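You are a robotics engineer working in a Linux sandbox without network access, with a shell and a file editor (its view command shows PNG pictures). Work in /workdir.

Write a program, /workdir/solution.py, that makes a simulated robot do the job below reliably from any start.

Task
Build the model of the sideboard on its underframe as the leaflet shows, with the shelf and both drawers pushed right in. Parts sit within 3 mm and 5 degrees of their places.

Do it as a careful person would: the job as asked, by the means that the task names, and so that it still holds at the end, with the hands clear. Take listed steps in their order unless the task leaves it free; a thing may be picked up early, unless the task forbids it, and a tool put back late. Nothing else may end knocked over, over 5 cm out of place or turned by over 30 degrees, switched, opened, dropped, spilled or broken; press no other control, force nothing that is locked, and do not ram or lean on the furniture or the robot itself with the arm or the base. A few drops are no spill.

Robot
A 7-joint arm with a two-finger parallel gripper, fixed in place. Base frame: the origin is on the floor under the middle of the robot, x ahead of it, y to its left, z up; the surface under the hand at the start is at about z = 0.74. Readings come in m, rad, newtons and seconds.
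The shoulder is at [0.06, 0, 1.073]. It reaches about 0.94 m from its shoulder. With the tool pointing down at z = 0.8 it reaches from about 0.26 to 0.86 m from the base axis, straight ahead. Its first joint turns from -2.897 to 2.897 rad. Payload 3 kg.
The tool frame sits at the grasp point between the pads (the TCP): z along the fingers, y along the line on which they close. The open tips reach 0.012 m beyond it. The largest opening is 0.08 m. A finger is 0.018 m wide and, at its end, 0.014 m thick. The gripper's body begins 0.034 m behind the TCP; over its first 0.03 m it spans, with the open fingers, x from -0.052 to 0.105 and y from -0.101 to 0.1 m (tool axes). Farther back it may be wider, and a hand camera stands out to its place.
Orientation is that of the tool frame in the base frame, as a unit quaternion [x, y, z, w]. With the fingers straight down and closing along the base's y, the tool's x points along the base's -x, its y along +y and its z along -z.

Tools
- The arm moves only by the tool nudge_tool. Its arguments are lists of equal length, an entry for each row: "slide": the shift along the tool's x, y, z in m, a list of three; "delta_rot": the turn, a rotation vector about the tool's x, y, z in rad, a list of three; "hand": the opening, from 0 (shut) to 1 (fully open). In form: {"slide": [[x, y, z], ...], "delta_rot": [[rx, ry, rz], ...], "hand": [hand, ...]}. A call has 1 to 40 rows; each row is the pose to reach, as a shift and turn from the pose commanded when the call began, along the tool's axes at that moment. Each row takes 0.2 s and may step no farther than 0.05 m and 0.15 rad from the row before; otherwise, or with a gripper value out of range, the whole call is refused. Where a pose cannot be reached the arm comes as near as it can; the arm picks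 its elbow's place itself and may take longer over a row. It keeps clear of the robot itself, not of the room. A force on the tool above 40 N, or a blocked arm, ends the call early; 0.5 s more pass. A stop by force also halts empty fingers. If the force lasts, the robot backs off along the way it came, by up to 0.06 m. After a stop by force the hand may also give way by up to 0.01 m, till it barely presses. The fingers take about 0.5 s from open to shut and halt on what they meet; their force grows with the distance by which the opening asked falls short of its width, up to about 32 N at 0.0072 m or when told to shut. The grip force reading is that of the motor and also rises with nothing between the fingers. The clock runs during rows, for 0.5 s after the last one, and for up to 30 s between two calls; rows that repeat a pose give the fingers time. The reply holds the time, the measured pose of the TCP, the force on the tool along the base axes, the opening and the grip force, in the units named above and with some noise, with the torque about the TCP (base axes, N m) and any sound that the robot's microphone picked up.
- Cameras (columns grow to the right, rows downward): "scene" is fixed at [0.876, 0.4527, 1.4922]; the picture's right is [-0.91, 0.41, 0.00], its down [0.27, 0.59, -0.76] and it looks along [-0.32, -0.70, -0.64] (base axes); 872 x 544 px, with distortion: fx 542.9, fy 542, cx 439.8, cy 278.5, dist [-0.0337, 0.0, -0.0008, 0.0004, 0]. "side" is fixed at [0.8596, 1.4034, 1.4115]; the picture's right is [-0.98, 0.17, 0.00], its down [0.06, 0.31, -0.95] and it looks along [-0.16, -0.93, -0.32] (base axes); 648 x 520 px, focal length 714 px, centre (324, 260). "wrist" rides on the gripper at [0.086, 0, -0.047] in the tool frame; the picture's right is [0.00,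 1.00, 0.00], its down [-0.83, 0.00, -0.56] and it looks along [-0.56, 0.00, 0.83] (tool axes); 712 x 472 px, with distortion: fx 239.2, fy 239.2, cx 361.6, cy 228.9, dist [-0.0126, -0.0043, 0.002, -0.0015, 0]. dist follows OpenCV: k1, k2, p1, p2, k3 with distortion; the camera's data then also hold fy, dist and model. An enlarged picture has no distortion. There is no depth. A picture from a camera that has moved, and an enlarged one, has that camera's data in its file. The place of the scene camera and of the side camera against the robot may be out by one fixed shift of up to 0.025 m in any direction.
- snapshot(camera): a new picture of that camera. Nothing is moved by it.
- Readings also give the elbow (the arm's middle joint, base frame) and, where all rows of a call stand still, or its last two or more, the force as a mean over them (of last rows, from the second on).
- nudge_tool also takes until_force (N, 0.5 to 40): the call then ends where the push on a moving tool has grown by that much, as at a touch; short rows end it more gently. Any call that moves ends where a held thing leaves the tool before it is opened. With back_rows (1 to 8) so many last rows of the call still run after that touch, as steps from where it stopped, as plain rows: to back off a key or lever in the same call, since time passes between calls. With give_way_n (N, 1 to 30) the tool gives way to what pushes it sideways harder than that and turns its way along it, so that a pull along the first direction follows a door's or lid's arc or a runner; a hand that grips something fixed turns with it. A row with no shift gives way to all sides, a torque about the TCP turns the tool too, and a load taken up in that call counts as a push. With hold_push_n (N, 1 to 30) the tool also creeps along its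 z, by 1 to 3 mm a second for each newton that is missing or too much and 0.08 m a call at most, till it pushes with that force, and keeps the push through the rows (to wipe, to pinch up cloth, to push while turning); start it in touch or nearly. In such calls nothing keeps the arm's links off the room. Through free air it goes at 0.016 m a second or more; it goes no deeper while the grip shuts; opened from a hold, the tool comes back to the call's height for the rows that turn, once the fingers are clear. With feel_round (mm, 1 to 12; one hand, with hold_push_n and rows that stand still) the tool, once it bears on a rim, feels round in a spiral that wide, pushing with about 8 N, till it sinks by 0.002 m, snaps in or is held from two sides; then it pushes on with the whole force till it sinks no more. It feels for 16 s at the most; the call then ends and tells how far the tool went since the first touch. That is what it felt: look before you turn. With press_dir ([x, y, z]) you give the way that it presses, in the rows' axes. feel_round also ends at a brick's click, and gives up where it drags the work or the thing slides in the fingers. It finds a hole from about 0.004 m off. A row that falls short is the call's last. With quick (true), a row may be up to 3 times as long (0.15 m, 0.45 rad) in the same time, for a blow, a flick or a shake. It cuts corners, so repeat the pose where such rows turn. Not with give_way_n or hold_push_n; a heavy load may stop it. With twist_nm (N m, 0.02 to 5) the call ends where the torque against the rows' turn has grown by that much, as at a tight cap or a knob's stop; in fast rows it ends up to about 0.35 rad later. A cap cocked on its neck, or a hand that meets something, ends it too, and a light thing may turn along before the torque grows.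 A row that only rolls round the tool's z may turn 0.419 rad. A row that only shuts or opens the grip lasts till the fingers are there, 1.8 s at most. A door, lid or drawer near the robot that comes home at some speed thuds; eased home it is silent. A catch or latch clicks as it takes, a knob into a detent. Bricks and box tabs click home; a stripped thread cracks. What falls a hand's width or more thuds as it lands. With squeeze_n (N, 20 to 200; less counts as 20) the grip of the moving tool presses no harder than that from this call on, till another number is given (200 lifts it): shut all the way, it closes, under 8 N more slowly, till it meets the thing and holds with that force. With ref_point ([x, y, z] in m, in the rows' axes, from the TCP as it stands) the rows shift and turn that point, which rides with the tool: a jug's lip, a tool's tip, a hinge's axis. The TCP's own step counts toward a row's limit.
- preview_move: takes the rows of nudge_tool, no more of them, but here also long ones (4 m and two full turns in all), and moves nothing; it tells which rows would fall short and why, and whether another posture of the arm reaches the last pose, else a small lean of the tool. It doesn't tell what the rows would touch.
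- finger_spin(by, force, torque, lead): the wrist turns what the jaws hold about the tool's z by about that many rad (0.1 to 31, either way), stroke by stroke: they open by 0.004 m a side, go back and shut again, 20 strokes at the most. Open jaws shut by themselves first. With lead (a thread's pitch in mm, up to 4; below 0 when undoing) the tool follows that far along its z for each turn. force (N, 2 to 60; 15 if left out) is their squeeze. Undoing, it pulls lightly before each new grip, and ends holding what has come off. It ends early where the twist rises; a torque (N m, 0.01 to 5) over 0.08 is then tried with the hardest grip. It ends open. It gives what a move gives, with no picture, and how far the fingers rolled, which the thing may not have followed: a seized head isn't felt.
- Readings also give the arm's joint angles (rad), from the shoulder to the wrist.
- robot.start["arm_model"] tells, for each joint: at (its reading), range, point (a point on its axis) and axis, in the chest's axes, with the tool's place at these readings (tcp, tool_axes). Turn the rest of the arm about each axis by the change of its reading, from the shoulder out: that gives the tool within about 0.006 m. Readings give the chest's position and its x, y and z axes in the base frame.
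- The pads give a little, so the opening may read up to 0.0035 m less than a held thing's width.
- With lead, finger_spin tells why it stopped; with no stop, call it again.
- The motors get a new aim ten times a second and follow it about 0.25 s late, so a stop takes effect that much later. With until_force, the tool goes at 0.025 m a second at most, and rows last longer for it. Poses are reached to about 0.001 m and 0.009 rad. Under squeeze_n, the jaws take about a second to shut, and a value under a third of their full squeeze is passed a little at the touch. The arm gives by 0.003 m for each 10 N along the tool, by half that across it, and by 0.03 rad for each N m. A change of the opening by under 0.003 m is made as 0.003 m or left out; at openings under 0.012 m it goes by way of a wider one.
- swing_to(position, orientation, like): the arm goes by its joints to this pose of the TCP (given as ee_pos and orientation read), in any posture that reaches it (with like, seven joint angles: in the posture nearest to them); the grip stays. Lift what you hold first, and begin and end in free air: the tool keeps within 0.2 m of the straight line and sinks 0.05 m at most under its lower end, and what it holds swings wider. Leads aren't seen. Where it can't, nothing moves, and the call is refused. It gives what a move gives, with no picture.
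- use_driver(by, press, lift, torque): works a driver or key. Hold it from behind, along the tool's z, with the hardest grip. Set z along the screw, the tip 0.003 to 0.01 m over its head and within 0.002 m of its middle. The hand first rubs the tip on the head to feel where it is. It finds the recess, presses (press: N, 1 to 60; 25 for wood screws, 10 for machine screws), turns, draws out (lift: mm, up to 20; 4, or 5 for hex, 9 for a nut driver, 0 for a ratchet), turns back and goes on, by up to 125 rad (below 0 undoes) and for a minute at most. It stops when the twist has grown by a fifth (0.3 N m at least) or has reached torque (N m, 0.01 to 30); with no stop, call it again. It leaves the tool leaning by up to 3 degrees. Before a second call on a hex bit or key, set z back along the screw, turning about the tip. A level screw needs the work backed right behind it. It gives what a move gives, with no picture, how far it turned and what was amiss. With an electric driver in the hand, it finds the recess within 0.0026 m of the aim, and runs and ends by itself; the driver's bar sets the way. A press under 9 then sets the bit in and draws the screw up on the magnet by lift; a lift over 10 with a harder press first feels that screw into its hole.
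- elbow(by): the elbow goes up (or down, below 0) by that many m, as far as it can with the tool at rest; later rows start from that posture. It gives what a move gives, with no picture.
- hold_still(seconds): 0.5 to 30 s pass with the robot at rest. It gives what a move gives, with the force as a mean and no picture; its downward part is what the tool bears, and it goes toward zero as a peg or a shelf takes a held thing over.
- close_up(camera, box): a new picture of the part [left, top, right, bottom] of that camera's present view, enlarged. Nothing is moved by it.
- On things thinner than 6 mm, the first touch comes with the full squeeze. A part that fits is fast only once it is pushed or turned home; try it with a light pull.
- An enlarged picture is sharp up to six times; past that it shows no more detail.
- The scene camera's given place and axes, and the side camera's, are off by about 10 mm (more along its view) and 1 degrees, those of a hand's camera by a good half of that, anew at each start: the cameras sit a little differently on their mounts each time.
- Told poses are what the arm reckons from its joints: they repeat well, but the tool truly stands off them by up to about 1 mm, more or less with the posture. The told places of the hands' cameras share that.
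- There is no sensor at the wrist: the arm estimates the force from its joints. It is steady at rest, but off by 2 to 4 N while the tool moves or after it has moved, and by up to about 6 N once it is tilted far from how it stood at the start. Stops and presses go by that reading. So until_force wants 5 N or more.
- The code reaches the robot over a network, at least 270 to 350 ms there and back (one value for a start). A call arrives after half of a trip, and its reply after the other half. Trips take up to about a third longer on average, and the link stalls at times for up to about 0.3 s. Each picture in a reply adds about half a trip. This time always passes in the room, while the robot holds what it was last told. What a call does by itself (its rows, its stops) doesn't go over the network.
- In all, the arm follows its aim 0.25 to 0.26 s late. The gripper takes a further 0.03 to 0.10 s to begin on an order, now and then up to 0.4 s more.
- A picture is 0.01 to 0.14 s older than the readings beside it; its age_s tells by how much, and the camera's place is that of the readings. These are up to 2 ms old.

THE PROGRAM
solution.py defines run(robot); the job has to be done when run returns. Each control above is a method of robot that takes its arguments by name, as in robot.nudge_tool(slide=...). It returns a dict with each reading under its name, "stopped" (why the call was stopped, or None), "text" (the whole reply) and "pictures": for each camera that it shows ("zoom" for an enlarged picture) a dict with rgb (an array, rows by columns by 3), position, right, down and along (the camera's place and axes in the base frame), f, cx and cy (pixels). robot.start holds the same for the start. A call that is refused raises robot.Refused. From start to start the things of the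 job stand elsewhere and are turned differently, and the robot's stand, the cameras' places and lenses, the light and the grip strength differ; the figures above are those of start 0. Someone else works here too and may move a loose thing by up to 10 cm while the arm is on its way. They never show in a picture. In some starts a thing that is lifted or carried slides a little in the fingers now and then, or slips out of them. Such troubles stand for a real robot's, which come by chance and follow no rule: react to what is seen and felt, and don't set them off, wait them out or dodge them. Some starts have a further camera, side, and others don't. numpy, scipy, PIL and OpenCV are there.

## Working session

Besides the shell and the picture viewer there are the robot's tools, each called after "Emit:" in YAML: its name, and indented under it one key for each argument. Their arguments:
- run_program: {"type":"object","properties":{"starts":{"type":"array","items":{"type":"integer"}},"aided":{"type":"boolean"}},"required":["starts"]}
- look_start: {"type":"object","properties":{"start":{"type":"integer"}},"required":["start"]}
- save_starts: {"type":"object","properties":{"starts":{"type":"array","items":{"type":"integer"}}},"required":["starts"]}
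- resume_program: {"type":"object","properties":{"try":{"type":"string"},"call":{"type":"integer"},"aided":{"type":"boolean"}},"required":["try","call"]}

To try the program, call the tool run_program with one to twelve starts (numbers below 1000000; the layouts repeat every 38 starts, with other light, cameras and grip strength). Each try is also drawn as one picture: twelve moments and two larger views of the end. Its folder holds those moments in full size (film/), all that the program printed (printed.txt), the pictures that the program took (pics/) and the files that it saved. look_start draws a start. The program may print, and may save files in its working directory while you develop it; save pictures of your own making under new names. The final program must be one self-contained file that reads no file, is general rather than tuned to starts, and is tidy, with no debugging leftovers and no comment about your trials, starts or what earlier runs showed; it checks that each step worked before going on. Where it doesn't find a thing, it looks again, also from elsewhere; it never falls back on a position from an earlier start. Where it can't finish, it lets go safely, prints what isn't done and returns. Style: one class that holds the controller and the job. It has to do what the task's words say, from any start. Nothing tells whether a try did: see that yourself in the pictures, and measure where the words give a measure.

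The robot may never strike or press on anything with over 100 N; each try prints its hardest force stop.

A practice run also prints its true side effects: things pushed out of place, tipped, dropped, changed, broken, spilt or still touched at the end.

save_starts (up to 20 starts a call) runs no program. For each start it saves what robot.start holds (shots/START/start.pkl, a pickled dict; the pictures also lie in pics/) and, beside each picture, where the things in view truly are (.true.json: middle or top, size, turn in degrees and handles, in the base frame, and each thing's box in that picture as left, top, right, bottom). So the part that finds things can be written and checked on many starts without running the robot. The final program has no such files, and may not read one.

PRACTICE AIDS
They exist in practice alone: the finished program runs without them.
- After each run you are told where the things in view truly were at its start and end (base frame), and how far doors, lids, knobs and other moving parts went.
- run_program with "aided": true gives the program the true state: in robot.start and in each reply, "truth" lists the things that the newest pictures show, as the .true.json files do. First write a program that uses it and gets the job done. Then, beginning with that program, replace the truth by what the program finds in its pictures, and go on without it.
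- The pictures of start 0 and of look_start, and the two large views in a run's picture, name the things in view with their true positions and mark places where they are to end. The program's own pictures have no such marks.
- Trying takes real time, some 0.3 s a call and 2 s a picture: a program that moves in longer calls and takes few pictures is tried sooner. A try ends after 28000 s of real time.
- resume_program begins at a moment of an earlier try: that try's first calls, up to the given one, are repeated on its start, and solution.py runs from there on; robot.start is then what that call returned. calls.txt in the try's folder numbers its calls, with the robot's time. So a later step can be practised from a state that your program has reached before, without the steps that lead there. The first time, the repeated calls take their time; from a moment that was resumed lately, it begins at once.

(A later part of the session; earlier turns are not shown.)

```bash
cd /workdir; cat src/60_handle.py src/65_handle.py
```

```text
    def measure(self, views, part, spread, search=None):
        """Fit a part to the views, where it is thought to be and at the best place of a search; nothing is changed by it."""
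        shape, others = SHAPES[part.kind], self.solids(part)
        starts = [part.pose] + ([] if search is None else [search_pose(views, shape, part.pose, others, search)])
        return self.likeliest(views, part, shape, [fit_pose(views, shape, where, others, spread, part.pose) for where in starts])

    def likeliest(self, views, part, shape, fits):
        """The fit of a part that suits the views best together with all that it leaves in sight."""
        def worth(fit):
            cover = [(at, boxes + np.array([[-MM], [MM]])) for at, boxes in placed(shape, fit.pose)]
            return fit.worth + sum(fit_pose(views, self.whole(base, part), base.pose, self.solids(part, base, *self.members(base)) + cover, LYING).worth
                                   for base in self.members(None) if base is not part)

        if all(apart(shape, fits[0].pose, fit.pose) < 1.5 * MM for fit in fits):
            return fits[-1]
        log('     likeliest', ' '.join('%.1f:%.2f/%.0f/%.0f' % (apart(shape, fits[0].pose, fit.pose) / MM, fit.support, fit.worth, worth(fit)) for fit in fits))  #DEV
        return max(fits, key=worth)

    def locate(self, view, base):
        """Bring a thing on the table, with all that sits in it, up to date from this view."""
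        level = flat(*base.pose[:2, 3], self.table, yaw_of(base.pose))
        rest = inv(level) @ base.pose if apart(SHAPES[base.kind], level, base.pose) > 4 * MM else EYE
        shape, others = join([(self.whole(base), rest)]), self.solids(base, *self.members(base))
        for reach, least in ((4 * MM, 0.55), (12 * MM, 0.66)):
            where = search_pose([view], shape, base.pose @ inv(rest), others, np.array([1, 1, 0, 0, 0, 6]) * reach)
            fit = fit_pose([view], shape, where, others, LYING, level)
            log('     locate %s sup %.2f n%d d %s' % (base.kind, fit.support, fit.count, pv(rest @ inv(base.pose) @ fit.pose)))  #DEV
            if fit.count >= 40 and fit.support > least:
                self.shift_whole(base, fit.pose @ rest)
                return True
        return False

    def seek(self, base, *likely):
        """Look round for a thing that is no longer where it stood; these poses of it are likely."""
        bearing, radius = to_polar(base.pose @ pose(SHAPES[base.kind].hull.mean(0)))[:2]
        views = []
        for reach, least, tour in ((0.16, 0.72, ((-0.12, -0.06, 0.5), (0, 0.05, 0), (0.12, -0.06, -0.5))),
                                   (0.3, 0.58, ((0.2, 0.04, -1.2), (0, -0.16, 0), (-0.2, 0.04, 1.2)))):
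            for sideways, outward, twist in tour:
                near = np.clip(radius + outward, 0.32, 0.72)
                self.travel(from_polar(bearing + sideways / near, near, self.table + 0.29, twist))
                views.append(self.look())
            pickle.dump((views, self.things, [t is base for t in self.things].index(True), likely, self.table), open('seek%04d.pkl' % self.robot.n, 'wb'))  #DEV
            fit = self.best_pose(views, base, reach, likely)
            log('NOTE seek', base.kind, fit and '%.2f %s' % (fit.support, pv(fit.pose)))  #DEV
            if fit and fit.support > least:
                self.shift_whole(base, fit.pose)
                if base.kind == "drawer":
                    self.tell_front(views, base)
                return
        raise Stuck(f"the {base.kind} was not found again")

    def best_pose(self, views, base, reach, likely):
        """The best fit of a thing near where it was last known; a part may also lean on something."""
        shape, without = self.whole(base), [base, *self.members(base)]
        others, middle = self.solids(*without), apply(base.pose, shape.hull.mean(0))

        def found(rest, levels, count):
            return self.find(views, shape, levels, middle, reach, without, False, rest, count)[:2]

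        def top_down(rest):
            heights = apply(rest, corners(shape))[:, 2] / MM
            return np.arange(heights.max(), heights.min() + 3, -8)

        def merit(fit):
            return fit.worth * fit.support

        rest = lying(base.kind)[0]
        fits = found(rest, (36, 47, 144) if base is self.model else LEVELS.get(base.kind, top_down(rest)), 10)
        for fit in fits:
            fit.worth *= 1.15
        if base.kind in PARTS:
            fits += [settle(views, shape, where, others) for where in [fit.pose for fit in fits] + list(likely)]
            if max((fit.support for fit in fits if fit.worth > 300), default=0) < 0.8:
                guesses = sorted((fit for rest in leaning(base.kind) for fit in found(rest, top_down(rest), 3)), key=merit)
                fits += [settle(views, shape, fit.pose, others) for fit in guesses[-10:]]
        if not fits:
            return None
        best = max(fits, key=merit)
        where = max((best.pose @ turn for turn in like_poses(base.kind)), key=lambda where: where[2, 2])
        sides = [fit_pose(views, shape, where @ turn, others, np.full(6, 0.2 * MM)) for turn in (EYE, HALF_TURN)]
        best.pose = max(sides, key=lambda fit: fit.worth * (1 + 0.03 * fit.pose[:3, 0] @ base.pose[:3, 0])).pose
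        return best

    def measure_hold(self, view, far=True):
        """See how the part sits in the fingers: it may have slid along the pads and turned about their axis."""
        shape = SHAPES[self.held.kind]
        in_hand = join([(shape, self.hold)])
        in_hand.weight *= 1 + 4 * np.abs(in_hand.along[:, 1])
        view.hand, others = view.hand[:1], self.solids()
        kept = fit_pose([view], in_hand, view.tool, others, np.array([0.2 * MM, 0.5 * MM, 0.2 * MM, 0.0015, 0.002, 0.0015]))
        log('     kept %.2f w%.0f %s' % (kept.support, kept.worth, pv(inv(view.tool) @ kept.pose)))  #DEV
        slides = [pose(-view.tool[2, :3] * (1, 0, 1) * sink * MM, (0, turn, 0)) for sink in (0, 8, 16, 24) for turn in (0, -0.14, 0.14)]
        fits = [kept]
        for slide in slides[:None if far and kept.support < 0.78 else 1]:
            slid = view.tool @ slide
            for share in (1, 0.4):
                slid = search_pose([view], in_hand, slid, others, np.array([5 * MM, 0, 5 * MM, 0, 0.08, 0]) * share, 7)
            slid = fit_pose([view], in_hand, slid, others, np.array([2 * MM, 0.3 * MM, 2 * MM, 0.0015, 0.03, 0.0015]))
            if slid.support > kept.support + (0.1 if slide is slides[0] else 0.2) and slid.worth > 1.1 * kept.worth:
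                fits.append(slid)
        fit = self.likeliest([view], self.held, in_hand, fits)
        self.hold = inv(view.tool) @ fit.pose @ self.hold
        view.hand += placed(shape, view.tool @ self.hold)
        return fit

    # ------------------------------------------------------------ handling

    def effort(self, tool, opening, *without):
        """Near zero where the arm gets to this pose with ease and the hand has room, above one where not."""
        table = flat(0, 0, self.table), np.array([box(3000, 3000, (-600, -4))])
        hands = [(shifted(tool, UP * height), hand_boxes(opening)) for height in (0, 0.04)]
        room = clearance(hands, self.solids(*without) + [ROBOT_COLUMN, table], 0.02)
        return (max(strain(tool), strain(shifted(tool, UP * 0.07)), 0.3 * cramp(to_polar(tool))) + 0.03 * abs(to_polar(tool)[3])
                + max(0, 4 * MM - room) / (2 * MM) + 0.1 * (1 - room / 0.02))

    def take(self, part, grip):
        """Look at a part from above its grip, close on it and lift it; tells whether that worked."""
        base = part.base or part
        self.opening = grip.opening
        goal = part.pose @ grip.pose
        self.travel(within_reach(shifted(goal, UP * 0.07)), goal, within_reach(shifted(goal, UP * 0.08)))
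        view = self.look(apply(base.pose, SHAPES[base.kind].points) if base is not part else None)
        if not self.locate(view, base):
            self.seek(base)
            return False
        if base is not part:
            loose = 10 * part.handled
            spread = np.array([0.3 + 0.1 * loose, 2, 0.2, 2, 4 + 10 * loose, 4 + loose]) * MM
            part.pose = self.measure([view], part, spread, (MM, 0, 0, 0, 0.17, 0) if loose else None).pose
        goal = part.pose @ grip.pose
        depth = apply(part.pose, corners(SHAPES[part.kind]))[:, 2].max() - goal[2, 3] + 0.015
        self.line(shifted(goal, UP * (depth + 4 * MM)))
        if self.line(goal, 4 * MM, until_force=9):
            self.set_hand(0)
            if abs(self.reply["gripper_width"] - grip.width + 1.5 * MM) < 2.6 * MM:
                off = inv(self.tool()) @ goal
                self.hold = pose(off[:3, 3] * (1, 0, 1), rotvec(off) * (0, 1, 0)) @ inv(grip.pose)
                self.held, self.grip, part.base = part, grip, None
                self.line(within_reach(shifted(self.aim, UP * 0.05)), 0.012)
                self.measure_hold(self.look())
                if base is part:
                    self.make_room()
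                return True
            self.set_hand(grip.opening)
        self.line(within_reach(shifted(self.aim, UP * 0.05)))
        return False

    def make_room(self):
        """Take the part in the hand a little aside if it hangs close beside something."""
        def room(tool):
            return clearance(placed(SHAPES[self.held.kind], tool @ self.hold) + [(tool, hand_boxes(WIDEST))], others, 0.02)

        others = self.solids()
        if room(self.aim) < 8 * MM:
            self.line(max((shifted(self.aim, way) for way in 7 * np.c_[TAPS[5:], np.zeros(8)]), key=room), 0.005)

    def has_slid(self):
        """Is the part in the hand far from where it was gripped?"""
        return apart(SHAPES[self.held.kind], self.hold, inv(self.grip.pose)) > 8 * MM

    def carrying(self, where):
        """The tool pose that puts the part in the hand at this pose."""
        return where @ inv(self.hold)

    def sight(self, base, seat, aside, *then):
        """From beside the seat, see both the part in the hand and the thing that is to take it."""
        for _ in range(3):
            self.travel(self.carrying(base.pose @ shifted(seat, aside)), *[self.carrying(base.pose @ shifted(seat, way)) for way in then])
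            view = self.look()
            self.measure_hold(view)
            if self.locate(view, base):
                return
            self.seek(base)
        raise Stuck(f"the {base.kind} can't be made out")

    def steady(self, goal):
        """Go to the goal, and turn off it and back till the tool's attitude is right for the part in it."""
        self.line(goal)
        levers = apply(self.hold, corners(SHAPES[self.held.kind]))
        for _ in range(4):
            error = rotvec(inv(goal) @ self.tool())
            if norm(np.cross(error, levers)).max() < 0.65 * MM:
                break
            self.send([goal @ pose(turn=-error / norm(error) * 0.012)] + [goal] * 2)

    def height_over(self, target):
        """How far the part in the hand has still to sink, at its highest corner."""
        points = corners(SHAPES[self.held.kind])
        return (apply(self.tool() @ self.hold, points) - apply(target, points))[:, 2].max()

    def enter(self, target, rim):
        """Tap round till the part is past a rim of its seat; gives where the seat proved to be."""
        def over(spot, height):
            return self.carrying(shifted(spot, UP * (rim + height)))

        if not self.line(over(target, 3 * MM), 8 * MM, 0, until_force=9):
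            return None
        self.steady(over(target, 2.5 * MM))
        for x, y in TAPS:
            spot = target @ flat(x, y)
            lift = [over(spot, 2 * MM)] * 3 if x or y else []
            self.send(lift + [over(spot, height * MM) for height in (0.5, -1.5, -3, -3)], free=False)
            log('     TAP %s rim %.1f at %.1f %.1f left %.1f' % (self.held.kind, rim / MM, x / MM, y / MM, (self.height_over(target) - rim) / MM))  #DEV
            if self.height_over(target) < rim - 1.4 * MM:
                return spot
        return None

    def lower(self, base, seat, rims, aside, rest=0.0):
        """Lower the part in the hand into its seat and let go; tells whether it went in.

        rims are the heights (mm) over the seat at which it has to find its way, rest where it is let go.
        """
        part, rest = self.held, (rest + 0.3) * MM
        for _ in range(3):
            self.sight(base, seat, np.add(aside, (0, 0, rims[0] + 28)) * MM, UP * (rims[0] + 25) * MM, 0 * UP, UP * 0.07)
            target = base.pose @ seat
            self.line(self.carrying(shifted(target, UP * (rims[0] + 25) * MM)), 0.025, 0)
            for rim in rims:
                target = self.enter(target, rim * MM)
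                if target is None:
                    break
            else:
                self.line(self.carrying(shifted(target, UP * rest)), 2 * MM, free=False, until_force=8)
                if "board" in part.kind:
                    self.measure_hold(self.look())
                log('     LEFT %.1f' % ((self.height_over(target) - rest) / MM))  #DEV
                if self.height_over(target) < rest + (1.6 if base is self.model else 8) * MM:
                    self.let_go(base, seat)
                    return True
            self.line(shifted(self.aim, UP * (rims[0] * MM + 0.02 - self.height_over(base.pose @ seat))), 0.01, free=False)
        return False

    def let_go(self, base=None, seat=None, away=UP * 0.07):
        part = self.held
        part.pose, part.base, part.seat = self.tool() @ self.hold, base, seat
        self.held = None
        if base is self.model and part.kind in PANELS:
            self.cage()
        self.set_hand(self.grip.opening)
        self.line(within_reach(shifted(self.aim, away)), 0.015)

    def cage(self):
        """Keep the fingers close beside a panel, without holding it, till it stands at rest."""
        self.set_hand(8.5 * MM)
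        self.send([self.aim] * 4, free=False)

    def sits_well(self, part, spread, search):
        """Look at a part that was let go and tell whether it is in its seat."""
        view = self.look()
        part.pose = part.base.pose @ part.seat
        self.locate(view, part.base)
        fit = self.measure([view], part, np.array(spread) * MM, np.array(search) * MM)
        off = unseated(SHAPES[part.kind], fit.pose, part.pose)
        log('     SITS %s off %.1f sup %.2f' % (part.kind, off / MM, fit.support))  #DEV
        if off > 2.2 * MM:
            part.pose = fit.pose
        return fit.support > 0.5 and off <= 2.2 * MM

    def free_spot(self, solids, tools, *spots):
        """A pose on the table, its y about away from the robot, with room for these solids and easy for these tool poses."""
        bare = np.uint8(height_map(self.solids() + [ROBOT_COLUMN], 0) == 0)
        room = np.minimum(cv2.distanceTransform(bare, cv2.DIST_L2, 5) * MAP_CELL, self.ground + 0.03)
        spots = np.array([*spots] + [flat(*from_polar(bearing, distance, 0)[:2, 3], self.table, bearing - np.pi / 2 + yaw)
                                     for bearing in to_polar(self.model.pose)[0] + np.arange(-1, 1.01, 0.08)
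                                     for distance in np.arange(0.37, 0.72, 0.03) for yaw in (0, -0.4, 0.4)])
        merits = (np.minimum(room[cells_of(carried(filling(solids, 0.02), spots))].min(1), 0.07)
                  - 0.02 * norm(spots[:, :3, 3] - self.aim[:3, 3]) - 0.05 * np.abs(norm(spots[:, :2, 3] - SHOULDER[:2]) - 0.53))
        return spots[max(np.argsort(merits)[-100:], key=lambda k: merits[k] - 0.06 * sum(self.effort(spots[k] @ tool, WIDEST) for tool in tools))]

    def free_slot(self):
        """The best rack and seat in it for the part in the hand, if the hand can put it into one."""
        def effort(rack, seat):
            return self.effort(self.carrying(rack.pose @ seat), self.grip.opening)

        kind = self.held.kind
        slots = [(rack, in_slot(k) @ turn) for rack in self.things if kind in RACK_CONTENTS.get(rack.kind, ())
                 or kind in PANELS and rack.kind in RACK_CONTENTS
                 for k in range(6) if all(abs(other.seat[0, 3] - RACK_SLOTS[k] * MM) > 0.01 for other in self.members(rack))
                 for turn in (EYE, HALF_TURN)]
        return min((slot for slot in slots if effort(*slot) < 1.2), default=None,
                   key=lambda slot: effort(*slot) + 8 * slot[1][0, 3] + (kind not in RACK_CONTENTS[slot[0].kind]))

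    def set_down(self):
        """Put the part in the hand away: a plate into a rack where the hand can, anything else on the table."""
        part, slot = self.held, self.free_slot()
        part.handled = True
        if slot and self.lower(*slot, (22,), (0, 0, 0)):
            part.pose = part.base.pose @ part.seat
            return
        rest = min(lying(part.kind), key=lambda rest: self.carrying(rest)[2, 2])

        def tool_on(spot):
            tool = self.carrying(spot @ rest)
            lowest = filling([(tool, hand_boxes(WIDEST))], 1)[:, 2].min()
            return shifted(tool, UP * (0.3 * MM + max(0, spot[2, 3] - lowest)))

        grips = drawer_grips(28) if part.kind == "drawer" else []
        spot = self.free_spot([(rest, SHAPES[part.kind].hull[None])], [tool_on(EYE)] + [grip.pose for grip in grips],
                              *[part.home] * ("board" in part.kind))
        self.travel(within_reach(shifted(tool_on(spot), UP * 0.04)), tool_on(spot))
        self.measure_hold(self.look())
        self.line(shifted(tool_on(spot), UP * 0.012))
        if not self.line(tool_on(spot), 3 * MM, free=False, until_force=7) and self.aim[2, 3] > tool_on(spot)[2, 3] + 4 * MM:
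            self.line(tool_on(spot), 3 * MM, free=False, until_force=12)
        self.let_go()
        part.pose = spot @ rest

    def bring_near(self, part):
        """Move a part that can't be gripped as its seat asks to a place where it can."""
        def effort(where, grip):
            return self.effort(where @ grip.pose, grip.opening, part)

        where, grip = min(itertools.product([part.pose @ turn for turn in like_poses(part.kind)], spare_grips(part.kind)),
                          key=lambda option: effort(*option) + 0.5 * (1 + option[1].pose[2, 2]) + 0.2 * (option[1].width < 0.01))
        log('NOTE near effort %.2f' % effort(where, grip), pv(grip.pose), to_polar(where @ grip.pose))  #DEV
        if effort(where, grip) > 2:
            raise Stuck(f"the hand has no room to take the {part.kind}")
        part.pose = where
        if self.take(part, grip):
            self.set_down()
```

```bash
cd /workdir; cat src/70_job.py src/80_run.py src/90_dev.py x/full.py
```

```text
    # ------------------------------------------------------------ the steps of the leaflet

    def mount(self, kind, seats, grips, put_in, prepare=None):
        """Fetch a part of this kind and put it into one of the seats, anew if it doesn't sit well."""
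        def effort(part, grip):
            return self.effort(part.pose @ grip.pose, grip.opening, part)

        def trouble(part, seat, grip):
            tool = self.model.pose @ seat @ grip.pose
            polar = to_polar(tool)
            return (effort(part, grip) + to_polar(part.pose)[1] + strain(tool) + 0.05 * abs(polar[3])
                    + 0.2 * cramp(polar - (0, 0.1, 0, 0, 0, 0)))

        parts = [part for part in self.all_of(kind) if part.base is not self.model]
        for _ in range(14):
            part, seat, grip = min(itertools.product(parts, seats, grips), key=lambda option: trouble(*option))
            parts, misplaced, origin = [part], part.base is self.model, (part.base, part.pose)
            log('MOUNT', kind, 'effort %.2f' % effort(part, grip), 'polar', to_polar(part.pose @ grip.pose))  #DEV
            if misplaced and effort(part, grip) > 3:
                if kind in self.inspect():
                    break
                return
            try:
                if effort(part, grip) > (2 if part.handled else 1.2) and not misplaced:
                    self.bring_near(part)
                    continue
                if prepare and not misplaced:
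                    prepare()
                if self.take(part, grip) and not (misplaced or self.has_slid()) and put_in(part, seat):
                    return
                if self.held:
                    self.set_down()
            except Lost:
                if self.recover(part, *origin, seat):
                    return
        raise Stuck(f"a {kind} could not be put in")

    def recover(self, part, base, origin, seat):
        """Find a part that has slipped out of the fingers; tells whether it fell into its seat."""
        self.ck('lost')  #DEV
        shape, seated = SHAPES[part.kind], self.model.pose @ seat
        part.handled = False
        self.set_hand(self.grip.opening)
        self.line(within_reach(shifted(self.aim, UP * 0.07)))
        self.seek(part, *[where for where in (origin, seated) if norm((where - part.pose)[:2, 3]) < 0.05])
        if apart(shape, part.pose, seated) < 2.2 * MM:
            part.base, part.seat, part.pose = self.model, seat, seated
        elif base is not self.model and apart(shape, part.pose, origin) < 4 * MM:
            part.base = base
        return part.base is self.model

    def fit_board(self, kind, y):
        """The second board of a pair is let go early, since the first is in the fingers' way."""
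        top, second = kind == "top board", y < 0
        seats = [at_mm(0, y, 133, yaw) for yaw in (0, 180)] if top else [at_mm(0, y, 36, 180 * second)]
        depth = 4.5 if second else 9

        def put_in(part, seat):
            return (self.lower(self.model, seat, (10.5 if top else 8,), (0, -95 - y, 0), depth + 0.3 if second else 0)
                    and self.sits_well(part, (0.5, 0.5, 2, 10, 10, 4), (0, 0, 6, 0, 40, 0)))
        self.mount(kind, seats, board_grips(depth, 17 if top and not second else 0), put_in, (lambda: self.right_panels(y)) if top else None)

    def fit_upright(self, kind, x, yaws):
        def put_in(part, seat):
            return (self.lower(self.model, seat, (10.5,), (-11 if x > 0 else 11, 0, 0))
                    and self.sits_well(part, (0.5, 0.5, 1, 5, 15, 10), (0, 0, 0, 0, 80, 0)))
        self.mount(kind, [at_mm(x, 0, 36.5, yaw) for yaw in yaws], face_grips(kind), put_in)

    def fit_panel(self, kind, x, y):
        def stands(part):
            return self.sits_well(part, (0.5, 0.7, 1, 5, 15, 6), (0, 0, 0, 0, 130, 0))

        def put_in(part, seat):
            if not self.lower(self.model, seat, (92, 6), (0, -np.sign(y) * 11, 0)):
                return False
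            if stands(part):
                return True
            self.stand_up(part)
            return stands(part)
        self.mount(kind, [at_mm(x, y, 41, yaw) for yaw in (90, -90)], face_grips(kind), put_in)

    def stand_up(self, panel):
        """Bring a panel that leans in its groove upright between the fingers."""
        log('NOTE stand up', panel.kind, pv(inv(self.model.pose @ panel.seat) @ panel.pose))  #DEV
        grip = min((panel.seat @ tool_at(0, 0, 90, yaw) for yaw in (90, -90)), key=lambda grip: abs(to_polar(self.model.pose @ grip)[3] - 0.5))
        self.opening = 0.034
        self.travel(shifted(self.model.pose @ grip, UP * 0.06), self.model.pose @ grip)
        self.locate(self.look(), self.model)
        self.line(shifted(self.model.pose @ grip, UP * 0.025))
        if self.line(self.model.pose @ grip, 4 * MM, until_force=6):
            for opening in (0.028, 0.022, 0.016):
                self.set_hand(opening)
            self.cage()
            self.set_hand(0.014)
        self.line(shifted(self.aim, UP * 0.06), 0.015)

    def right_panels(self, y):
        """See to it that the panels on this side of the model stand straight, as the top board's groove asks."""
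        panels = [part for part in self.members(self.model) if part.kind in PANELS and part.seat[1, 3] * y > 0]
        for _ in range(4):
            for part in panels:
                part.pose = self.model.pose @ part.seat
            view = self.view_model(tool_at(0, 1.7 * y + 20, 250, 90))
            fits = [self.measure([view], part, np.array([0.5, 0.7, 1, 5, 15, 6]) * MM, (0, 0, 0, 0, 0.13, 0)) for part in panels]
            leaning = [part for part, fit in zip(panels, fits) if apart(SHAPES[part.kind], fit.pose, part.pose) > 2.5 * MM]
            log('NOTE panels', ' '.join('%.1f/%.2f' % (apart(SHAPES[part.kind], fit.pose, part.pose) / MM, fit.support) for part, fit in zip(panels, fits)))  #DEV
            if not leaning:
                return
            for part in leaning:
                self.stand_up(part)
        raise Stuck("the panels don't stand straight")

    def level_shelf(self):
        """Rest the shelf's far edge on the table and sink the hand, so that the shelf swings up in the fingers."""
        spot = self.free_spot([(EYE, np.array([box(90, (-70, 35), 1)]))], [tool_at(0, -45, 28, 90)]) @ at_mm(0, 30, 0)
        pivot, hand = (inv(self.hold) @ SHELF_PIVOT)[:3, 3], (spot @ tool_at(0, 0, 0, 90))[:3, :3]

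        def shelf_at(slope):
            return spot @ pose(turn=(-slope, 0, 0)) @ at_mm(0, 0, 2.5) @ SHELF_LEVEL

        slopes = np.linspace(np.arcsin(-self.hold[2, 2]), np.radians(17), 16)
        rows = [pose(apply(shelf_at(slope), pivot), hand) @ inv(SHELF_PIVOT) for slope in slopes]
        self.travel(shifted(rows[0], UP * 0.03), rows[0], rows[-1], shifted(rows[-1], UP * 0.05))
        self.line(shifted(rows[0], UP * 2 * MM), 5 * MM, until_force=8)
        self.send(rows + rows[-1:], free=False)
        self.hold = inv(self.tool()) @ shelf_at(slopes[-1])
        self.line(shifted(self.aim, UP * 0.05), 0.012)
        self.measure_hold(self.look())

    def shove(self, view, point):
        """How far the model has been pushed back or tipped at this point of it."""
        shape, others, where = self.whole(self.model), self.solids(self.model, *self.members(self.model)), self.model.pose
        found = search_pose([view], shape, where @ at_mm(0, 3, 0), others, (0, 7 * MM, 0, 0.04, 0, 0), 8)
        fit = fit_pose([view], shape, found, others, np.array([1 * MM, 4 * MM, 1 * MM, 0.03, 0.002, 0.02]), where)
        log('     shove sup %.2f %s' % (fit.support, pv(inv(where) @ fit.pose)))  #DEV
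        return apply(inv(where) @ fit.pose, point)[1] - point[1] if fit.support > 0.45 else 0.01

    def slide_in(self, seat, slack):
        """Slide the part in the hand into its bay, slack mm over its seat, as far as the hand can go, and let go."""
        def before(way):
            return self.carrying(self.model.pose @ shifted(seat, (0.7 * aside, -way, 0.7 * up + slack * MM)))

        def gets_to(way):
            self.line(before(way), 2.5 * MM, free=False, until_force=10)
            view, hold = self.look(), self.hold
            self.measure_hold(view, far=False)
            shove = self.shove(view, seat[:3, 3] * (1, 0, 1) - (0, 0.045, 0))
            log('     SLIDE %.0f at %.1f %.1f shove %.1f held %.1f' % (way / MM, aside / MM, up / MM, shove / MM, apart(SHAPES[self.held.kind], hold, self.hold) / MM))  #DEV
            return shove < 1.5 * MM + 0.1 * (BAY_DEPTH - way) and apart(SHAPES[self.held.kind], hold, self.hold) < 2 * MM + 0.2 * (BAY_DEPTH - way)

        stand_off = (0, -BAY_DEPTH - 0.026, 0), (0, -0.02, 0), (0, -0.045, 0.025)
        self.sight(self.model, seat, *stand_off)
        for up, aside in TAPS[:9]:
            self.line(before(BAY_DEPTH + 7 * MM), 5 * MM)
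            view = self.look()
            self.measure_hold(view, far=False)
            if not self.locate(view, self.model):
                self.sight(self.model, seat, *stand_off)
            self.steady(before(BAY_DEPTH + 3 * MM))
            if all(gets_to(BAY_DEPTH - depth * MM) for depth in (4, 12)):
                break
        else:
            self.line(before(BAY_DEPTH + 0.025), 5 * MM)
            return False
        others, fingers = self.solids(), hand_boxes(WIDEST)
        way = next((way for way in np.arange(20, 60) * MM if clearance([(before(way), fingers)], others) > 2 * MM), 0.06)
        log('     way %.1f' % (way / MM))  #DEV
        self.line(before(way), 4 * MM, free=False, until_force=10)
        self.let_go(self.model, seat, self.model.pose[:3, :3] @ (0, -0.025, 0.025))
        return True

    def view_model(self, tool, points=None):
        """Look at the model from this pose in its frame, and bring it up to date."""
        for _ in range(3):
            self.travel(within_reach(self.model.pose @ tool))
            view = self.look(None if points is None else apply(self.model.pose, points))
            if self.locate(view, self.model):
                return view
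            self.seek(self.model)
        raise Stuck("the model can't be made out")

    def sticks_out(self, part, way):
        """How far the shelf or a drawer, thought to be about this way out of its bay, is seen to stand out."""
        part.pose = self.model.pose @ shifted(part.seat, (0, -way, 0))
        front = np.array([box((-50, 128), (-60 - way / MM, -30), (30, 144))])
        view = self.view_model(tool_at(BAYS[2], -14, 190, 90), filling([(EYE, front)], 1))
        along = np.abs(part.seat[1, :3])
        fit = self.measure([view], part, np.r_[0.5 * MM + 4 * MM * along, 0.01, 0.01, 0.01], np.r_[8 * MM * along, 0, 0, 0])
        log('     WAY %.2f %s' % (fit.support, pv(inv(self.model.pose) @ fit.pose @ inv(part.seat))))  #DEV
        return (part.seat - inv(self.model.pose) @ fit.pose)[1, 3] if fit.support > 0.45 else way + 0.012

    def push_home(self, part, point, lean):
        """Push a part right in with the tips of the shut fingers at this point of it (mm), watching the model."""
        spot = apply(part.seat, np.array(point) * MM)

        def before(way):
            return self.model.pose @ flat(*spot - (0, way, 0)) @ tool_at(0, 0, 0, 90, -lean) @ at_mm(9, 0, -12)

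        self.opening = 0
        left = (part.seat - inv(self.model.pose) @ part.pose)[1, 3]
        for beyond in (0.7, 1.5, 1.5, 2.3):
            self.travel(before(left + 0.022), before(0))
            if not self.locate(self.look(), self.model):
                left = self.sticks_out(part, left)
                continue
            self.line(before(left + 0.014))
            for way in np.linspace(left, -beyond * MM, 2 + int(abs(left) / (7 * MM)))[1:]:
                self.line(before(way), 2.5 * MM, free=False, until_force=12)
                part.pose = self.model.pose @ shifted(part.seat, (0, -way, 0))
                if way > 0 and self.shove(self.look(), spot) > 2.5 * MM:
                    log('NOTE shoved at %.1f' % (way / MM))  #DEV
                    break
            self.line(before(way + 6 * MM), 2 * MM, 0, free=False)
            self.line(before(way + 0.028))
            left = self.sticks_out(part, max(way, 0))
            part.pose = self.model.pose @ shifted(part.seat, (0, -left, 0))
            if left < (1.4 if beyond < 2 else 3) * MM:
                return True
        raise Stuck(f"the {part.kind} doesn't go right in")

    def fit_shelf(self):
        def put_in(part, seat):
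            self.level_shelf()
            self.ck('shelf level')  #DEV
            return self.slide_in(seat, 0.3) and self.push_home(part, (1.6, 0, 80.5), 24)
        self.mount("shelf", [at_mm(BAYS[2], 36.15, 89.2) @ SHELF_LEVEL], SHELF_GRIPS, put_in)

    def fit_drawer(self, z, grips, lean):
        def put_in(part, seat):
            return self.slide_in(seat, 0.7) and self.push_home(part, KNOB[:3, 3] / MM, lean)
        self.mount("drawer", [at_mm(BAYS[2], -3.85, z)], grips, put_in)

    def steps(self):
        """The leaflet's steps in their order: a name, a method and its arguments."""
        sides = (("back", 22.5), ("front", -22.5))
        return ([(f"{side} bottom board", self.fit_board, "bottom board", y) for side, y in sides]
                + [("grooved upright", self.fit_upright, "grooved upright", STATIONS[k], [yaw]) for k, yaw in ((2, 180), (3, 0))]
                + [("upright", self.fit_upright, "upright", STATIONS[k], (0, 180)) for k in (1, 0, 4)]
                + [("back panel", self.fit_panel, f"{size} panel", x, 38.65) for size, x in zip(("wide", "narrow", "narrow", "wide"), BAYS)]
                + [("door", self.fit_panel, "door", x, -38.65) for x in BAYS[::3]]
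                + [(f"{side} top board", self.fit_board, "top board", y) for side, y in sides]
                + [("shelf", self.fit_shelf), ("lower drawer", self.fit_drawer, 47, drawer_grips(28), 33),
                   ("upper drawer", self.fit_drawer, 91.9, drawer_grips(22, 8), 15)])

    def inspect(self):
        """The kinds of the parts that a look over the whole model shows out of place."""
        for part in self.members(self.model):
            part.pose = self.model.pose @ part.seat
        views = [self.view_model(tool_at(x, -40, 215, 90)) for x in (-70, 70)]
        fits = [(part, self.measure(views, part, np.array([1, 1, 1, 10, 10, 10]) * MM, np.array([4, 4, 4, 0, 0, 0]) * MM))
                for part in self.members(self.model)]
        log('NOTE inspect', ' '.join('%.1f/%.2f/%d' % (apart(SHAPES[part.kind], part.pose, fit.pose) / MM, fit.support, fit.count) for part, fit in fits))  #DEV
        return [part.kind for part, fit in fits if fit.count > 100 and (fit.support < 0.35 or unseated(SHAPES[part.kind], fit.pose, part.pose) > 3 * MM)]

    def withdraw(self):
        """Put down what the hand holds, and take it clear of everything."""
        with suppress(Stuck, Lost, self.robot.Refused):
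            if self.held:
                self.set_down()
        with suppress(Stuck, Lost, self.robot.Refused):
            if self.held:
                self.line(shifted(self.aim, UP * (self.table - self.aim[2, 3])), 5 * MM, free=False, until_force=6)
                self.let_go()
            self.travel(from_polar(to_polar(self.aim)[0], 0.42, 1.08))

    def build(self):
        """Do the whole job, and say what is left of it."""
        steps = self.steps()
        try:
            self.survey()
            while self.done < len(steps):
                name, method, *arguments = steps[self.done]
                log('STEP', self.done, name)  #DEV
                method(*arguments)
                self.done += 1
                self.ck('done %d' % self.done)  #DEV
            amiss = self.inspect()
            print(f"All parts are put in, but these seem out of place: {', '.join(amiss)}." if amiss else "The sideboard is built.")
        except (Stuck, self.robot.Refused) as trouble:
            print(f"Stopped: {trouble}. Not done: {', '.join(step[0] for step in steps[self.done:]) or 'the last check'}.")
        self.withdraw()


def run(robot):
    Sideboard(robot).build()
import pickle, time, traceback, os
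np.set_printoptions(suppress=True, precision=2, linewidth=200)
LOG = open('log.txt', 'w')
def log(*a):
    print(*a, file=LOG, flush=True)
def pv(a):
    return '[%s | %s]' % (' '.join('%.2f' % v for v in a[:3, 3] * 1e3), ' '.join('%.1f' % v for v in rotvec(a) * 1e3))
class Spy:
    def __init__(s, robot, n): s.r = robot; s.n = n; s.start = robot.start; s.Refused = robot.Refused
    def __getattr__(s, name):
        def call(**kw):
            r = getattr(s.r, name)(**kw); s.n += 1
            return r
        return call
def overlay(v, items, name):
    im = np.ascontiguousarray(v.image[..., ::-1].clip(0, 255).astype(np.uint8))
    for pts, col in items:
        for u in project(v, pts):
            if abs(u).max() < 1e4: cv2.circle(im, tuple((u * 16).astype(int)), 10, col, -1, cv2.LINE_AA, 4)
    cv2.imwrite(name, im, [cv2.IMWRITE_JPEG_QUALITY, 90])
_fit = fit_pose
def fit_pose(views, shape, where, others, spread, expected=None):
    r = _fit(views, shape, where, others, spread, expected)
    if len(views) == 1 and r.count and hasattr(views[0], 'marks'):
        views[0].marks.append((apply(r.pose, shape.points[r.detail[0][0][1]]), [(0, 255, 0), (255, 0, 255), (0, 255, 255), (255, 255, 0)][len(views[0].marks) % 4]))
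    return r
class Dev(Sideboard):
    last = None; resumed = False
    def survey(s):
        if s.model is None: super().survey(); s.ck('surveyed')
    def flush(s):
        if s.last is not None and s.last.marks: overlay(s.last, s.last.marks, 'fit%04d.jpg' % s.last.n)
    def look(s, points=None):
        s.flush(); v = super().look(points); v.marks = []; v.n = s.robot.n; s.last = v
        log('%4d look f%.0f off %s' % (s.robot.n, v.fx, pv(inv(s.tool()) @ v.tool)))
        return v
    def send(s, rows, free=True, **o):
        if not rows: return True
        g = rows[-1]; r = super().send(rows, free, **o); p = s.reply
        rel = pv(inv(s.model.pose) @ s.tool() @ s.hold) if s.held and norm((s.tool() - s.model.pose)[:2, 3]) < 0.25 else ''
        e = s.tool(); F = p.get('mean force', p['force'])
        log('%4d t%.0f send n%d %s err %s F%s q%s w%.1f %s %s' % (s.robot.n, p['time'], len(rows), o or '', pv(pose(e[:3, 3] - g[:3, 3], e[:3, :3] @ g[:3, :3].T)), list(F), ','.join('%.1f' % v for v in p['joint angles']), p['gripper_width'] * 1e3, rel, p['stopped'] or ('' if r else 'MISS')))
        extra = [k for k in p if k not in KEYS]
        if extra: log('      ', {k: p[k] for k in extra})
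        return r
    def measure(s, views, thing, *a, **k):
        r = super().measure(views, thing, *a, **k)
        log('     measure %s%s sup %.2f n%d d %s doubt %s' % (thing.kind, '+' if k.get('whole') or (len(a) > 2 and a[2]) else '', r.support, r.count, pv(inv(thing.pose) @ r.pose), r.doubt * 1e3))
        return r
    def measure_hold(s, view, *a, **k):
        h = s.hold; r = super().measure_hold(view, *a, **k)
        log('     hold sup %.2f w%d d(tool) %s doubt %s' % (r.support, r.worth, pv(s.hold @ inv(h)), r.doubt * 1e3))
        return r
    def ck(s, label=''):
        d = {k: v for k, v in vars(s).items() if k not in ('robot', 'last')}
        d['reply'] = {k: v for k, v in s.reply.items() if k != 'pictures'}
        d['lens'] = SimpleNamespace(**{**vars(s.lens), 'image': np.zeros((472, 712, 1), np.uint8)})
        pickle.dump(d, open('ck%04d.pkl' % s.robot.n, 'wb')); log('CK', s.robot.n, label, 'real %.0f' % (time.time() - T0))
    def ext(s, P, size, cam='scene'):
        pic = s.fixed.get(cam)
        if pic is None: return
        d = np.array(P) - pic['position']; z = d @ pic['along']; u = pic['f'] * d @ pic['right'] / z + pic['cx']; v = pic['f'] * d @ pic['down'] / z + pic['cy']; w = pic['f'] * size / z
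        try: s.robot.close_up(camera=cam, box=[int(max(0, u - w)), int(max(0, v - w * .62)), int(min(u + w, 2 * pic['cx'] - 20)), int(min(v + w * .62, 2 * pic['cy'] - 20))])
        except s.robot.Refused as e: log('ext refused', e)
KEYS = {'stops so far', 'stopped', 'text', 'time', 'ee_pos', 'orientation', 'force', 'torque', 'gripper_width', 'finger_force', 'joint angles', 'elbow', 'chest position', 'chest axes', 'pictures', 'mean force', 'truth', "joints allow a turn about the tool's z of"}
T0 = time.time()
def run(robot):
    if robot.start['time'] > 1:
        import glob
        cks = [(f, pickle.load(open(f, 'rb'))) for f in sorted(glob.glob('/workdir/runs/*/ck*.pkl'), reverse=True)]
        f, d = min(cks, key=lambda c: norm(np.subtract(c[1]['reply']['ee_pos'], robot.start['ee_pos'])) + 1e-4 * abs(c[1]['reply']['time'] - robot.start['time']))
        log('resumed', f)
        job = Dev.__new__(Dev); vars(job).update(d); job.robot = Spy(robot, int(f[-8:-4])); job.resumed = True
        job.arm = make_arm(pickle.load(open('/workdir/shots/0/start.pkl', 'rb'))) if not hasattr(job, 'arm') else job.arm
        for t in job.things: t.handled = getattr(t, 'handled', False)
        if job.ground.shape[-1] == 2: job.ground = depth_map(job.ground[:, 0])
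    else:
        job = Dev(Spy(robot, 0)); job.fixed = {k: {a: b for a, b in p.items() if a != 'rgb'} for k, p in robot.start['pictures'].items()}
    try:
        main(job)
    except Exception:
        log(traceback.format_exc()); print(traceback.format_exc()[-600:])
    job.flush(); log('END real %.0f' % (time.time() - T0))
def main(s):
    s.build()
    s.ext(s.model.pose[:3,3]+[0,0,0.08],0.22)
```

```bash
cd /workdir; cat src/20_shapes.py; cat sim.py; cat simall.sh brief.sh bl.sh; cat x/e_c.py
```

```text
# ---------------------------------------------------------------- shapes

MAP_CELL, MAP_SIZE = 4 * MM, 560


def box(x, y, z):
    """A box from its spans in mm; a single number is a span about zero."""
    spans = [(-s / 2, s / 2) if np.isscalar(s) else sorted(s) for s in (x, y, z)]
    return np.array(spans, float).T * MM


def about(middle, size):
    return middle - size / 2, middle + size / 2


def make_shape(solids, cuts=(), rings=()):
    """Points on the edges of a solid made of boxes and on rings (pose, radius in mm), and boxes that fill it."""
    ticks = [np.unique(np.round([b[:, k] for b in list(solids) + list(cuts)], 6)) for k in range(3)]
    middles = np.stack(np.meshgrid(*[(t[1:] + t[:-1]) / 2 for t in ticks], indexing="ij"), -1)
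    full = np.zeros(middles.shape[:3], bool)
    for boxes, value in ((solids, True), (cuts, False)):
        for low, high in boxes:
            full[((middles > low) & (middles < high)).all(-1)] = value
    padded = np.pad(full, 1)
    points, along, outward, weight = [], [], [], []
    for axis in range(3):
        a, b = (axis + 1) % 3, (axis + 2) % 3
        cells = padded.transpose(a, b, axis).astype(int)
        for i, j in np.ndindex(len(ticks[a]), len(ticks[b])):
            around = cells[i:i + 2, j:j + 2].reshape(4, -1)
            sides = np.array([[1, 1, -1, -1], [1, -1, 1, -1]]) @ around * (around.sum(0) % 2)
            begin = 0
            for side, run in itertools.groupby(map(tuple, sides.T)):
                end = begin + len(list(run))
                if any(side):
                    low, high = ticks[axis][begin - 1], ticks[axis][end - 1]
                    length = (high - low) / MM
                    count = int(np.ceil(length / (2.0 if length < 30 else 4.0)))
                    inset = min(1.3, length / 2) * MM
                    for value in np.linspace(low + inset, high - inset, count):
                        points.append(np.roll([value, ticks[a][i], ticks[b][j]], axis))
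                        along.append(np.eye(3)[axis])
                        outward.append(np.roll([0, *side], axis))
                        weight.append(1.0 if around[:, begin].sum() == 1 else 0.4)
                begin = end
    for ring, radius in rings:
        for angle in np.linspace(0, 2 * np.pi, 10, endpoint=False):
            spoke = ring @ flat(0, 0, 0, angle)
            points.append(apply(spoke, (radius * MM, 0, 0)))
            along.append(spoke[:3, 1])
            outward.append(spoke[:3, 2])
            weight.append(1.0)
    boxes = []
    while full.any():
        low = np.argwhere(full)[0]
        high = low + 1
        for axis in range(3):
            while high[axis] < full.shape[axis] and full[tuple(map(slice, low, high + np.eye(3, dtype=int)[axis]))].all():
                high[axis] += 1
        full[tuple(map(slice, low, high))] = False
        boxes.append([[ticks[k][corner[k]] for k in range(3)] for corner in (low, high)])
    return SimpleNamespace(points=np.array(points), along=np.array(along, float), weight=np.array(weight),
                           outward=np.array(outward, float), solids=[(EYE, np.array(boxes))],
                           hull=np.array([[t[0] for t in ticks], [t[-1] for t in ticks]]))


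def placed(shape, where):
    """The solids of a shape at a pose."""
    return [(where @ at, boxes) for at, boxes in shape.solids]


def corners(shape):
    return np.array(list(itertools.product(*shape.hull.T)))


def apart(shape, a, b):
    """How far a shape's corners move, at most, from one pose to another."""
    return norm(apply(a, corners(shape)) - apply(b, corners(shape))).max()


def unseated(shape, where, seat):
    """How far a shape's corners are beside or above where they belong, at most."""
    ways = apply(where, corners(shape)) - apply(seat, corners(shape))
    return norm(np.maximum(ways, (-np.inf, -np.inf, 0))).max()


def join(members):
    """One shape from pairs of shape and pose."""
    def turned(name):
        return np.vstack([getattr(shape, name) @ at[:3, :3].T for shape, at in members])
    points = np.vstack([apply(at, shape.points) for shape, at in members])
    return SimpleNamespace(points=points, hull=np.array([points.min(0), points.max(0)]),
                           along=turned("along"), outward=turned("outward"),
                           weight=np.concatenate([shape.weight for shape, _ in members]),
                           solids=[solid for shape, at in members for solid in placed(shape, at)])


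def filling(solids, spacing):
    """Points that fill these solids, out to their corners."""
    return np.vstack([apply(at, np.stack(np.meshgrid(*map(np.linspace, low, high, 2 + ((high - low) / spacing).astype(int))), -1).reshape(-1, 3))
                      for at, boxes in solids for low, high in boxes])


def cells_of(points):
    """The cells of a map of the table under these points."""
    return tuple(np.moveaxis(np.clip(points[..., :2] / MAP_CELL + MAP_SIZE / 2, 0, MAP_SIZE - 1).astype(int), -1, 0))


def height_map(solids, margin):
    """A map of how high these solids reach, each grown sideways by the margin."""
    heights = np.zeros((MAP_SIZE, MAP_SIZE), np.float32)
    for solid in solids:
        points = filling([solid], 0.012)
        np.maximum.at(heights, cells_of(points), points[:, 2])
    return cv2.dilate(heights, cv2.getStructuringElement(cv2.MORPH_ELLIPSE, (2 * round(margin / MAP_CELL) + 1,) * 2))


def depth_map(points):
    """A map of how far inside the outline round these points each place is."""
    inside = cv2.fillConvexPoly(np.zeros((MAP_SIZE, MAP_SIZE), np.uint8), cv2.convexHull(np.int32(cells_of(points)[::-1]).T.copy()), 1)
    return (cv2.distanceTransform(inside, cv2.DIST_L2, 5) - cv2.distanceTransform(1 - inside, cv2.DIST_L2, 5)) * MAP_CELL


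def clearance(solids, obstacles, far=0.05):
    """A lower bound of the distance between two sets of solids; below zero they overlap."""
    def unpack(group):
        return (np.vstack([apply(at, boxes.mean(1)) for at, boxes in group]),
                np.vstack([np.repeat(at[None, :3, :3], len(boxes), 0) for at, boxes in group]).transpose(0, 2, 1),
                np.vstack([(boxes[:, 1] - boxes[:, 0]) / 2 for _, boxes in group]))
    (middle_a, axes_a, half_a), (middle_b, axes_b, half_b) = unpack(solids), unpack(obstacles)
    outside = np.abs(np.einsum("abk,bjk->abj", middle_a[:, None] - middle_b, axes_b)) - half_b
    a, b = np.nonzero(norm(np.maximum(outside, 0)) - norm(half_a)[:, None] < far)
    crossed = np.cross(axes_a[a, :, None], axes_b[b, None]).reshape(-1, 9, 3)
    crossed = np.where(norm(crossed)[..., None] > 1e-3, crossed, UP)
    ways = np.hstack([axes_a[a], axes_b[b], crossed / norm(crossed)[..., None]])
    gaps = np.abs(np.einsum("nwk,nk->nw", ways, middle_a[a] - middle_b[b]))
    for axes, half in ((axes_a[a], half_a[a]), (axes_b[b], half_b[b])):
        gaps -= np.einsum("nwj,nj->nw", np.abs(ways @ axes.transpose(0, 2, 1)), half)
    return min(gaps.max(1).min(initial=far), far) if len(a) else far


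# kinematic dry run of the whole job with perfect vision
exec(open('dev.py').read())
import os
def layout(s):
    for f in sorted(glob.glob('runs/0[2-9]*_start*/log.txt'),reverse=True):
        r=f.split('/')[1]
        if int(r[:3])>25 and int(r.split('start')[1])%38==s and 'surveyed real' in open(f).read():
            return ck_of(r,'surveyed')
    if os.path.exists(f'v/things{s}.pkl'):
        j=ck_of('026_start0' if os.path.exists('runs/026_start0') else '026_start1','surveyed'); j.things=pickle.load(open(f'v/things{s}.pkl','rb'))
        for t in j.things: t.eased=None
        j.model=j.all_of('underframe')[0]
        if j.model.pose[:3,1]@(j.model.pose[:3,3]-SHOULDER)<0: j.model.pose=j.model.pose@HALF_TURN
        j.ground=depth_map(np.vstack([apply(t.pose,corners(SHAPES[t.kind]))[:,:2] for t in j.things if t.kind!='leaflet']))
        return j
class Refused(Exception): pass
class Mock:
    Refused=Refused
    def __init__(s,job,q): s.j=job; s.q=np.array([q],float); s.cmd=job.tool(); s.w=0.08; s.rows=0; s.sw=0; s.notes=[]; s.trace=[]; s.grab=None
    def reply(s,T):
        return {'ee_pos':list(T[:3,3]-s.j.offset),'orientation':list(Rotation.from_matrix(T[:3,:3]).as_quat()),'joint angles':list(s.q[0]),'gripper_width':s.w,'stopped':None,'force':[0,0,0],'time':0}
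    def nudge_tool(s,slide,delta_rot,hand,**o):
        j=s.j; base=j.aim; prev=EYE; worst=(1,0); room=(1,0)
        s.w=max(hand[-1]*.08, s.grab.width-.0015) if s.grab and hand[-1]==0 else hand[-1]*.08
        if hand[-1]>0 and not j.held and not j.taking: s.grab=None
        obs=j.solids(*j.ignore) if j.travelling else None
        for a,b in zip(slide,delta_rot):
            st=pose(a,b); d=inv(prev)@st; prev=st
            assert norm(d[:3,3])<=0.05 and norm(rotvec(d))<=0.15,(d,j.done)
            T=base@st; s.q=follow(j.arm,s.q,T)[0]; s.rows+=1
            pl,_,P,A=arm_at(j.arm,s.q); m=np.minimum(s.q-j.arm.ends[0],j.arm.ends[1]-s.q)[0]
            bar=norm(np.stack([P[0,5],P[0,6],(P[0,6]+pl[0])/2])[:,None]-(SHOULDER+np.array([[-.1],[0],[.1]])*A[0,1])).min()
            if m.min()<0.05: s.note('lim q%d'%(m.argmin()+1),m.min())
            if bar<0.17: s.note('bar',bar)
            if norm(P[0,3,:2]-MAST)<0.12: s.note('mast',norm(P[0,3,:2]-MAST))
            if norm(pl[0]-T[:3,3])>0.002: s.note('reach',-norm(pl[0]-T[:3,3]))
            if obs is not None:
                c=clearance([(T,hand_boxes(s.w))]+(placed(SHAPES[j.held.kind],T@j.hold) if j.held else []),obs)
                if c<0.008: s.note('room',c)
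            elif not j.held or 1:
                c=clearance([(T,hand_boxes(s.w)[6:])],j.solids()+[(flat(0,0,j.table),np.array([box(3000,3000,(-100,0))]))])
                if c<0.002: s.note('HAND',c)
            s.trace.append((j.done,T,j.held and (j.held.kind,T@j.hold)))
        if j.verbose and j.done in j.verbose: print(j.done,j.where,len(slide),'polar',to_polar(T),'q',s.q[0],file=sys.stderr)
        return s.reply(T)
    def note(s,what,v):
        k=(s.j.done,what,s.j.where)
        for n in s.notes:
            if n[0]==k: n[1]=min(n[1],v); return
        s.notes.append([k,v])
    def swing_to(s,position,orientation,like):
        s.q=np.array([like]); s.sw+=1
        if s.j.verbose and s.j.done in s.j.verbose: print('   swivel',s.q[0],file=sys.stderr)
        return s.reply(s.j.tool())
class Sim(Sideboard):
    travelling=False; ignore=(); taking=False; where=''
    def survey(s): pass
    def look(s,points=None): return None
    def locate(s,v,b): return True
    def measure(s,views,thing,*a,**k): return SimpleNamespace(pose=thing.pose,support=1,worth=100,count=100)
    def measure_hold(s,v,*a,**k): pass
    def ck(s,l=''): pass
    def ext(s,*a): pass
    def shove(s,*a): return 0
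    def travel(s,*a):
        s.travelling=True; s.where='T>'+sys._getframe(1).f_code.co_name; super().travel(*a); s.travelling=False
    def send(s,rows,free=True,**o):
        if not s.travelling:
            f=sys._getframe(1)
            while f.f_code.co_name in('line','set_hand','steady','enter'): f=f.f_back
            s.where=f.f_code.co_name
        return super().send(rows,free,**o)
    def take(s,part,grip):
        s.robot.grab=grip; s.taking=True; r=super().take(part,grip); s.taking=False; return r
    def bring_near(s,part):
        s.near.append(part.kind); return super().bring_near(part)
def simulate(n,verbose=(),quiet=True):
    global log
    j0=layout(n)
    if j0 is None: return None
    j=Sim.__new__(Sim); vars(j).update(vars(j0)); j.near=[]; j.verbose=verbose
    if not hasattr(j,'arm'): j.arm=make_arm(pickle.load(open('shots/0/start.pkl','rb')))
    for t in j.things: t.handled=False; t.home=t.pose
    if j.ground.shape[-1]==2: j.ground=depth_map(j.ground[:,0])
    j.aim=j.tool(); j.robot=Mock(j,j.reply['joint angles'])
    log=(lambda *a:None) if quiet else print
    t=time.time()
    import io,contextlib
    with contextlib.redirect_stdout(io.StringIO() if quiet else sys.stdout) as out: j.build()
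    print(n,'done',j.done,'rows',j.robot.rows,'swivels',j.robot.sw,'t %.0f'%(time.time()-t),j.near,out.getvalue()[:70].strip() if quiet and j.done<18 else '',' '.join('%d:%s@%s=%.3f'%(*k,v) for k,v in j.robot.notes),flush=True)
    return j
if __name__=='__main__':
    for n in (map(int,sys.argv[1].split(',')) if len(sys.argv)>1 else range(38)): simulate(n,[int(a) for a in sys.argv[2:]])
export OMP_NUM_THREADS=1 OPENBLAS_NUM_THREADS=1; (python3 sim.py ${1:-33,10,3,0,1,2,4,5,6,8,9} > /tmp/s1.txt 2>&1 & python3 sim.py ${2:-12,29,7,11,13,15,19,21,24,31,35} > /tmp/s2.txt 2>&1; wait); cat /tmp/s1.txt /tmp/s2.txt | sed -e "s/done 18 //; s/'//g; s/=0\./=./g; s/=-0\./=-./g"
#!/bin/bash
# brief.sh runs/019_start0 [from-step]
grep -E "STEP|TAP|LEFT|SITS|MOUNT|MISS|END|SLID|WAY| way|LOST|CYCLE|NOTE" $1/log.txt | cut -c1-130 | sed -e 's/^ *//; s/ *polar \[.*\]//' | paste -sd'~' | sed -e 's/~STEP/\nSTEP/g; s/~CYCLE/\nCYCLE/g' | sed -E 's/TAP [a-z ]*rim/T/g; s/ at 0.0 0.0 left//g; s/MOUNT [a-z ]*effort/e/g; s/SITS [a-z ]*off/off/g; s/\.0 / /g' | tail -n +$((${2:-0}+1)) | cut -c1-${3:-500}
#!/bin/bash
# bl.sh RUN from to : compact log lines
sed -n "$2,$3p" runs/$1/log.txt | grep -v "kept\|look f" | sed -E 's/doubt.*//; s/ +/ /g; s/\{.until_force.: ([0-9]+)\}/uf\1/; s/ send / /; s/measure //; s/underframe/uf/' | cut -c1-${4:-170}
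import sys; sys.path[:0]=['/workdir','/workdir/x']
from sub import sub
import re
def cut(f,name,new):
    s=open(f).read()
    m=re.search(r'^( *)def %s\(.*?(?=^\1(?:def|class|# -)|^(?=[^\s])|\Z)'%name,s,re.S|re.M) if False else None
    L=s.split('\n'); i=[k for k,l in enumerate(L) if re.match(r' *def %s\('%name,l) and len(l)-len(l.lstrip())<=4]
    assert len(i)==1,(name,i); i=i[0]; ind=len(L[i])-len(L[i].lstrip()); j=i+1
    while j<len(L) and (not L[j].strip() or len(L[j])-len(L[j].lstrip())>ind): j+=1
    while not L[j-1].strip(): j-=1
    L[i:j]=new.strip('\n').split('\n') if new.strip() else []
    open(f,'w').write('\n'.join(L))
```

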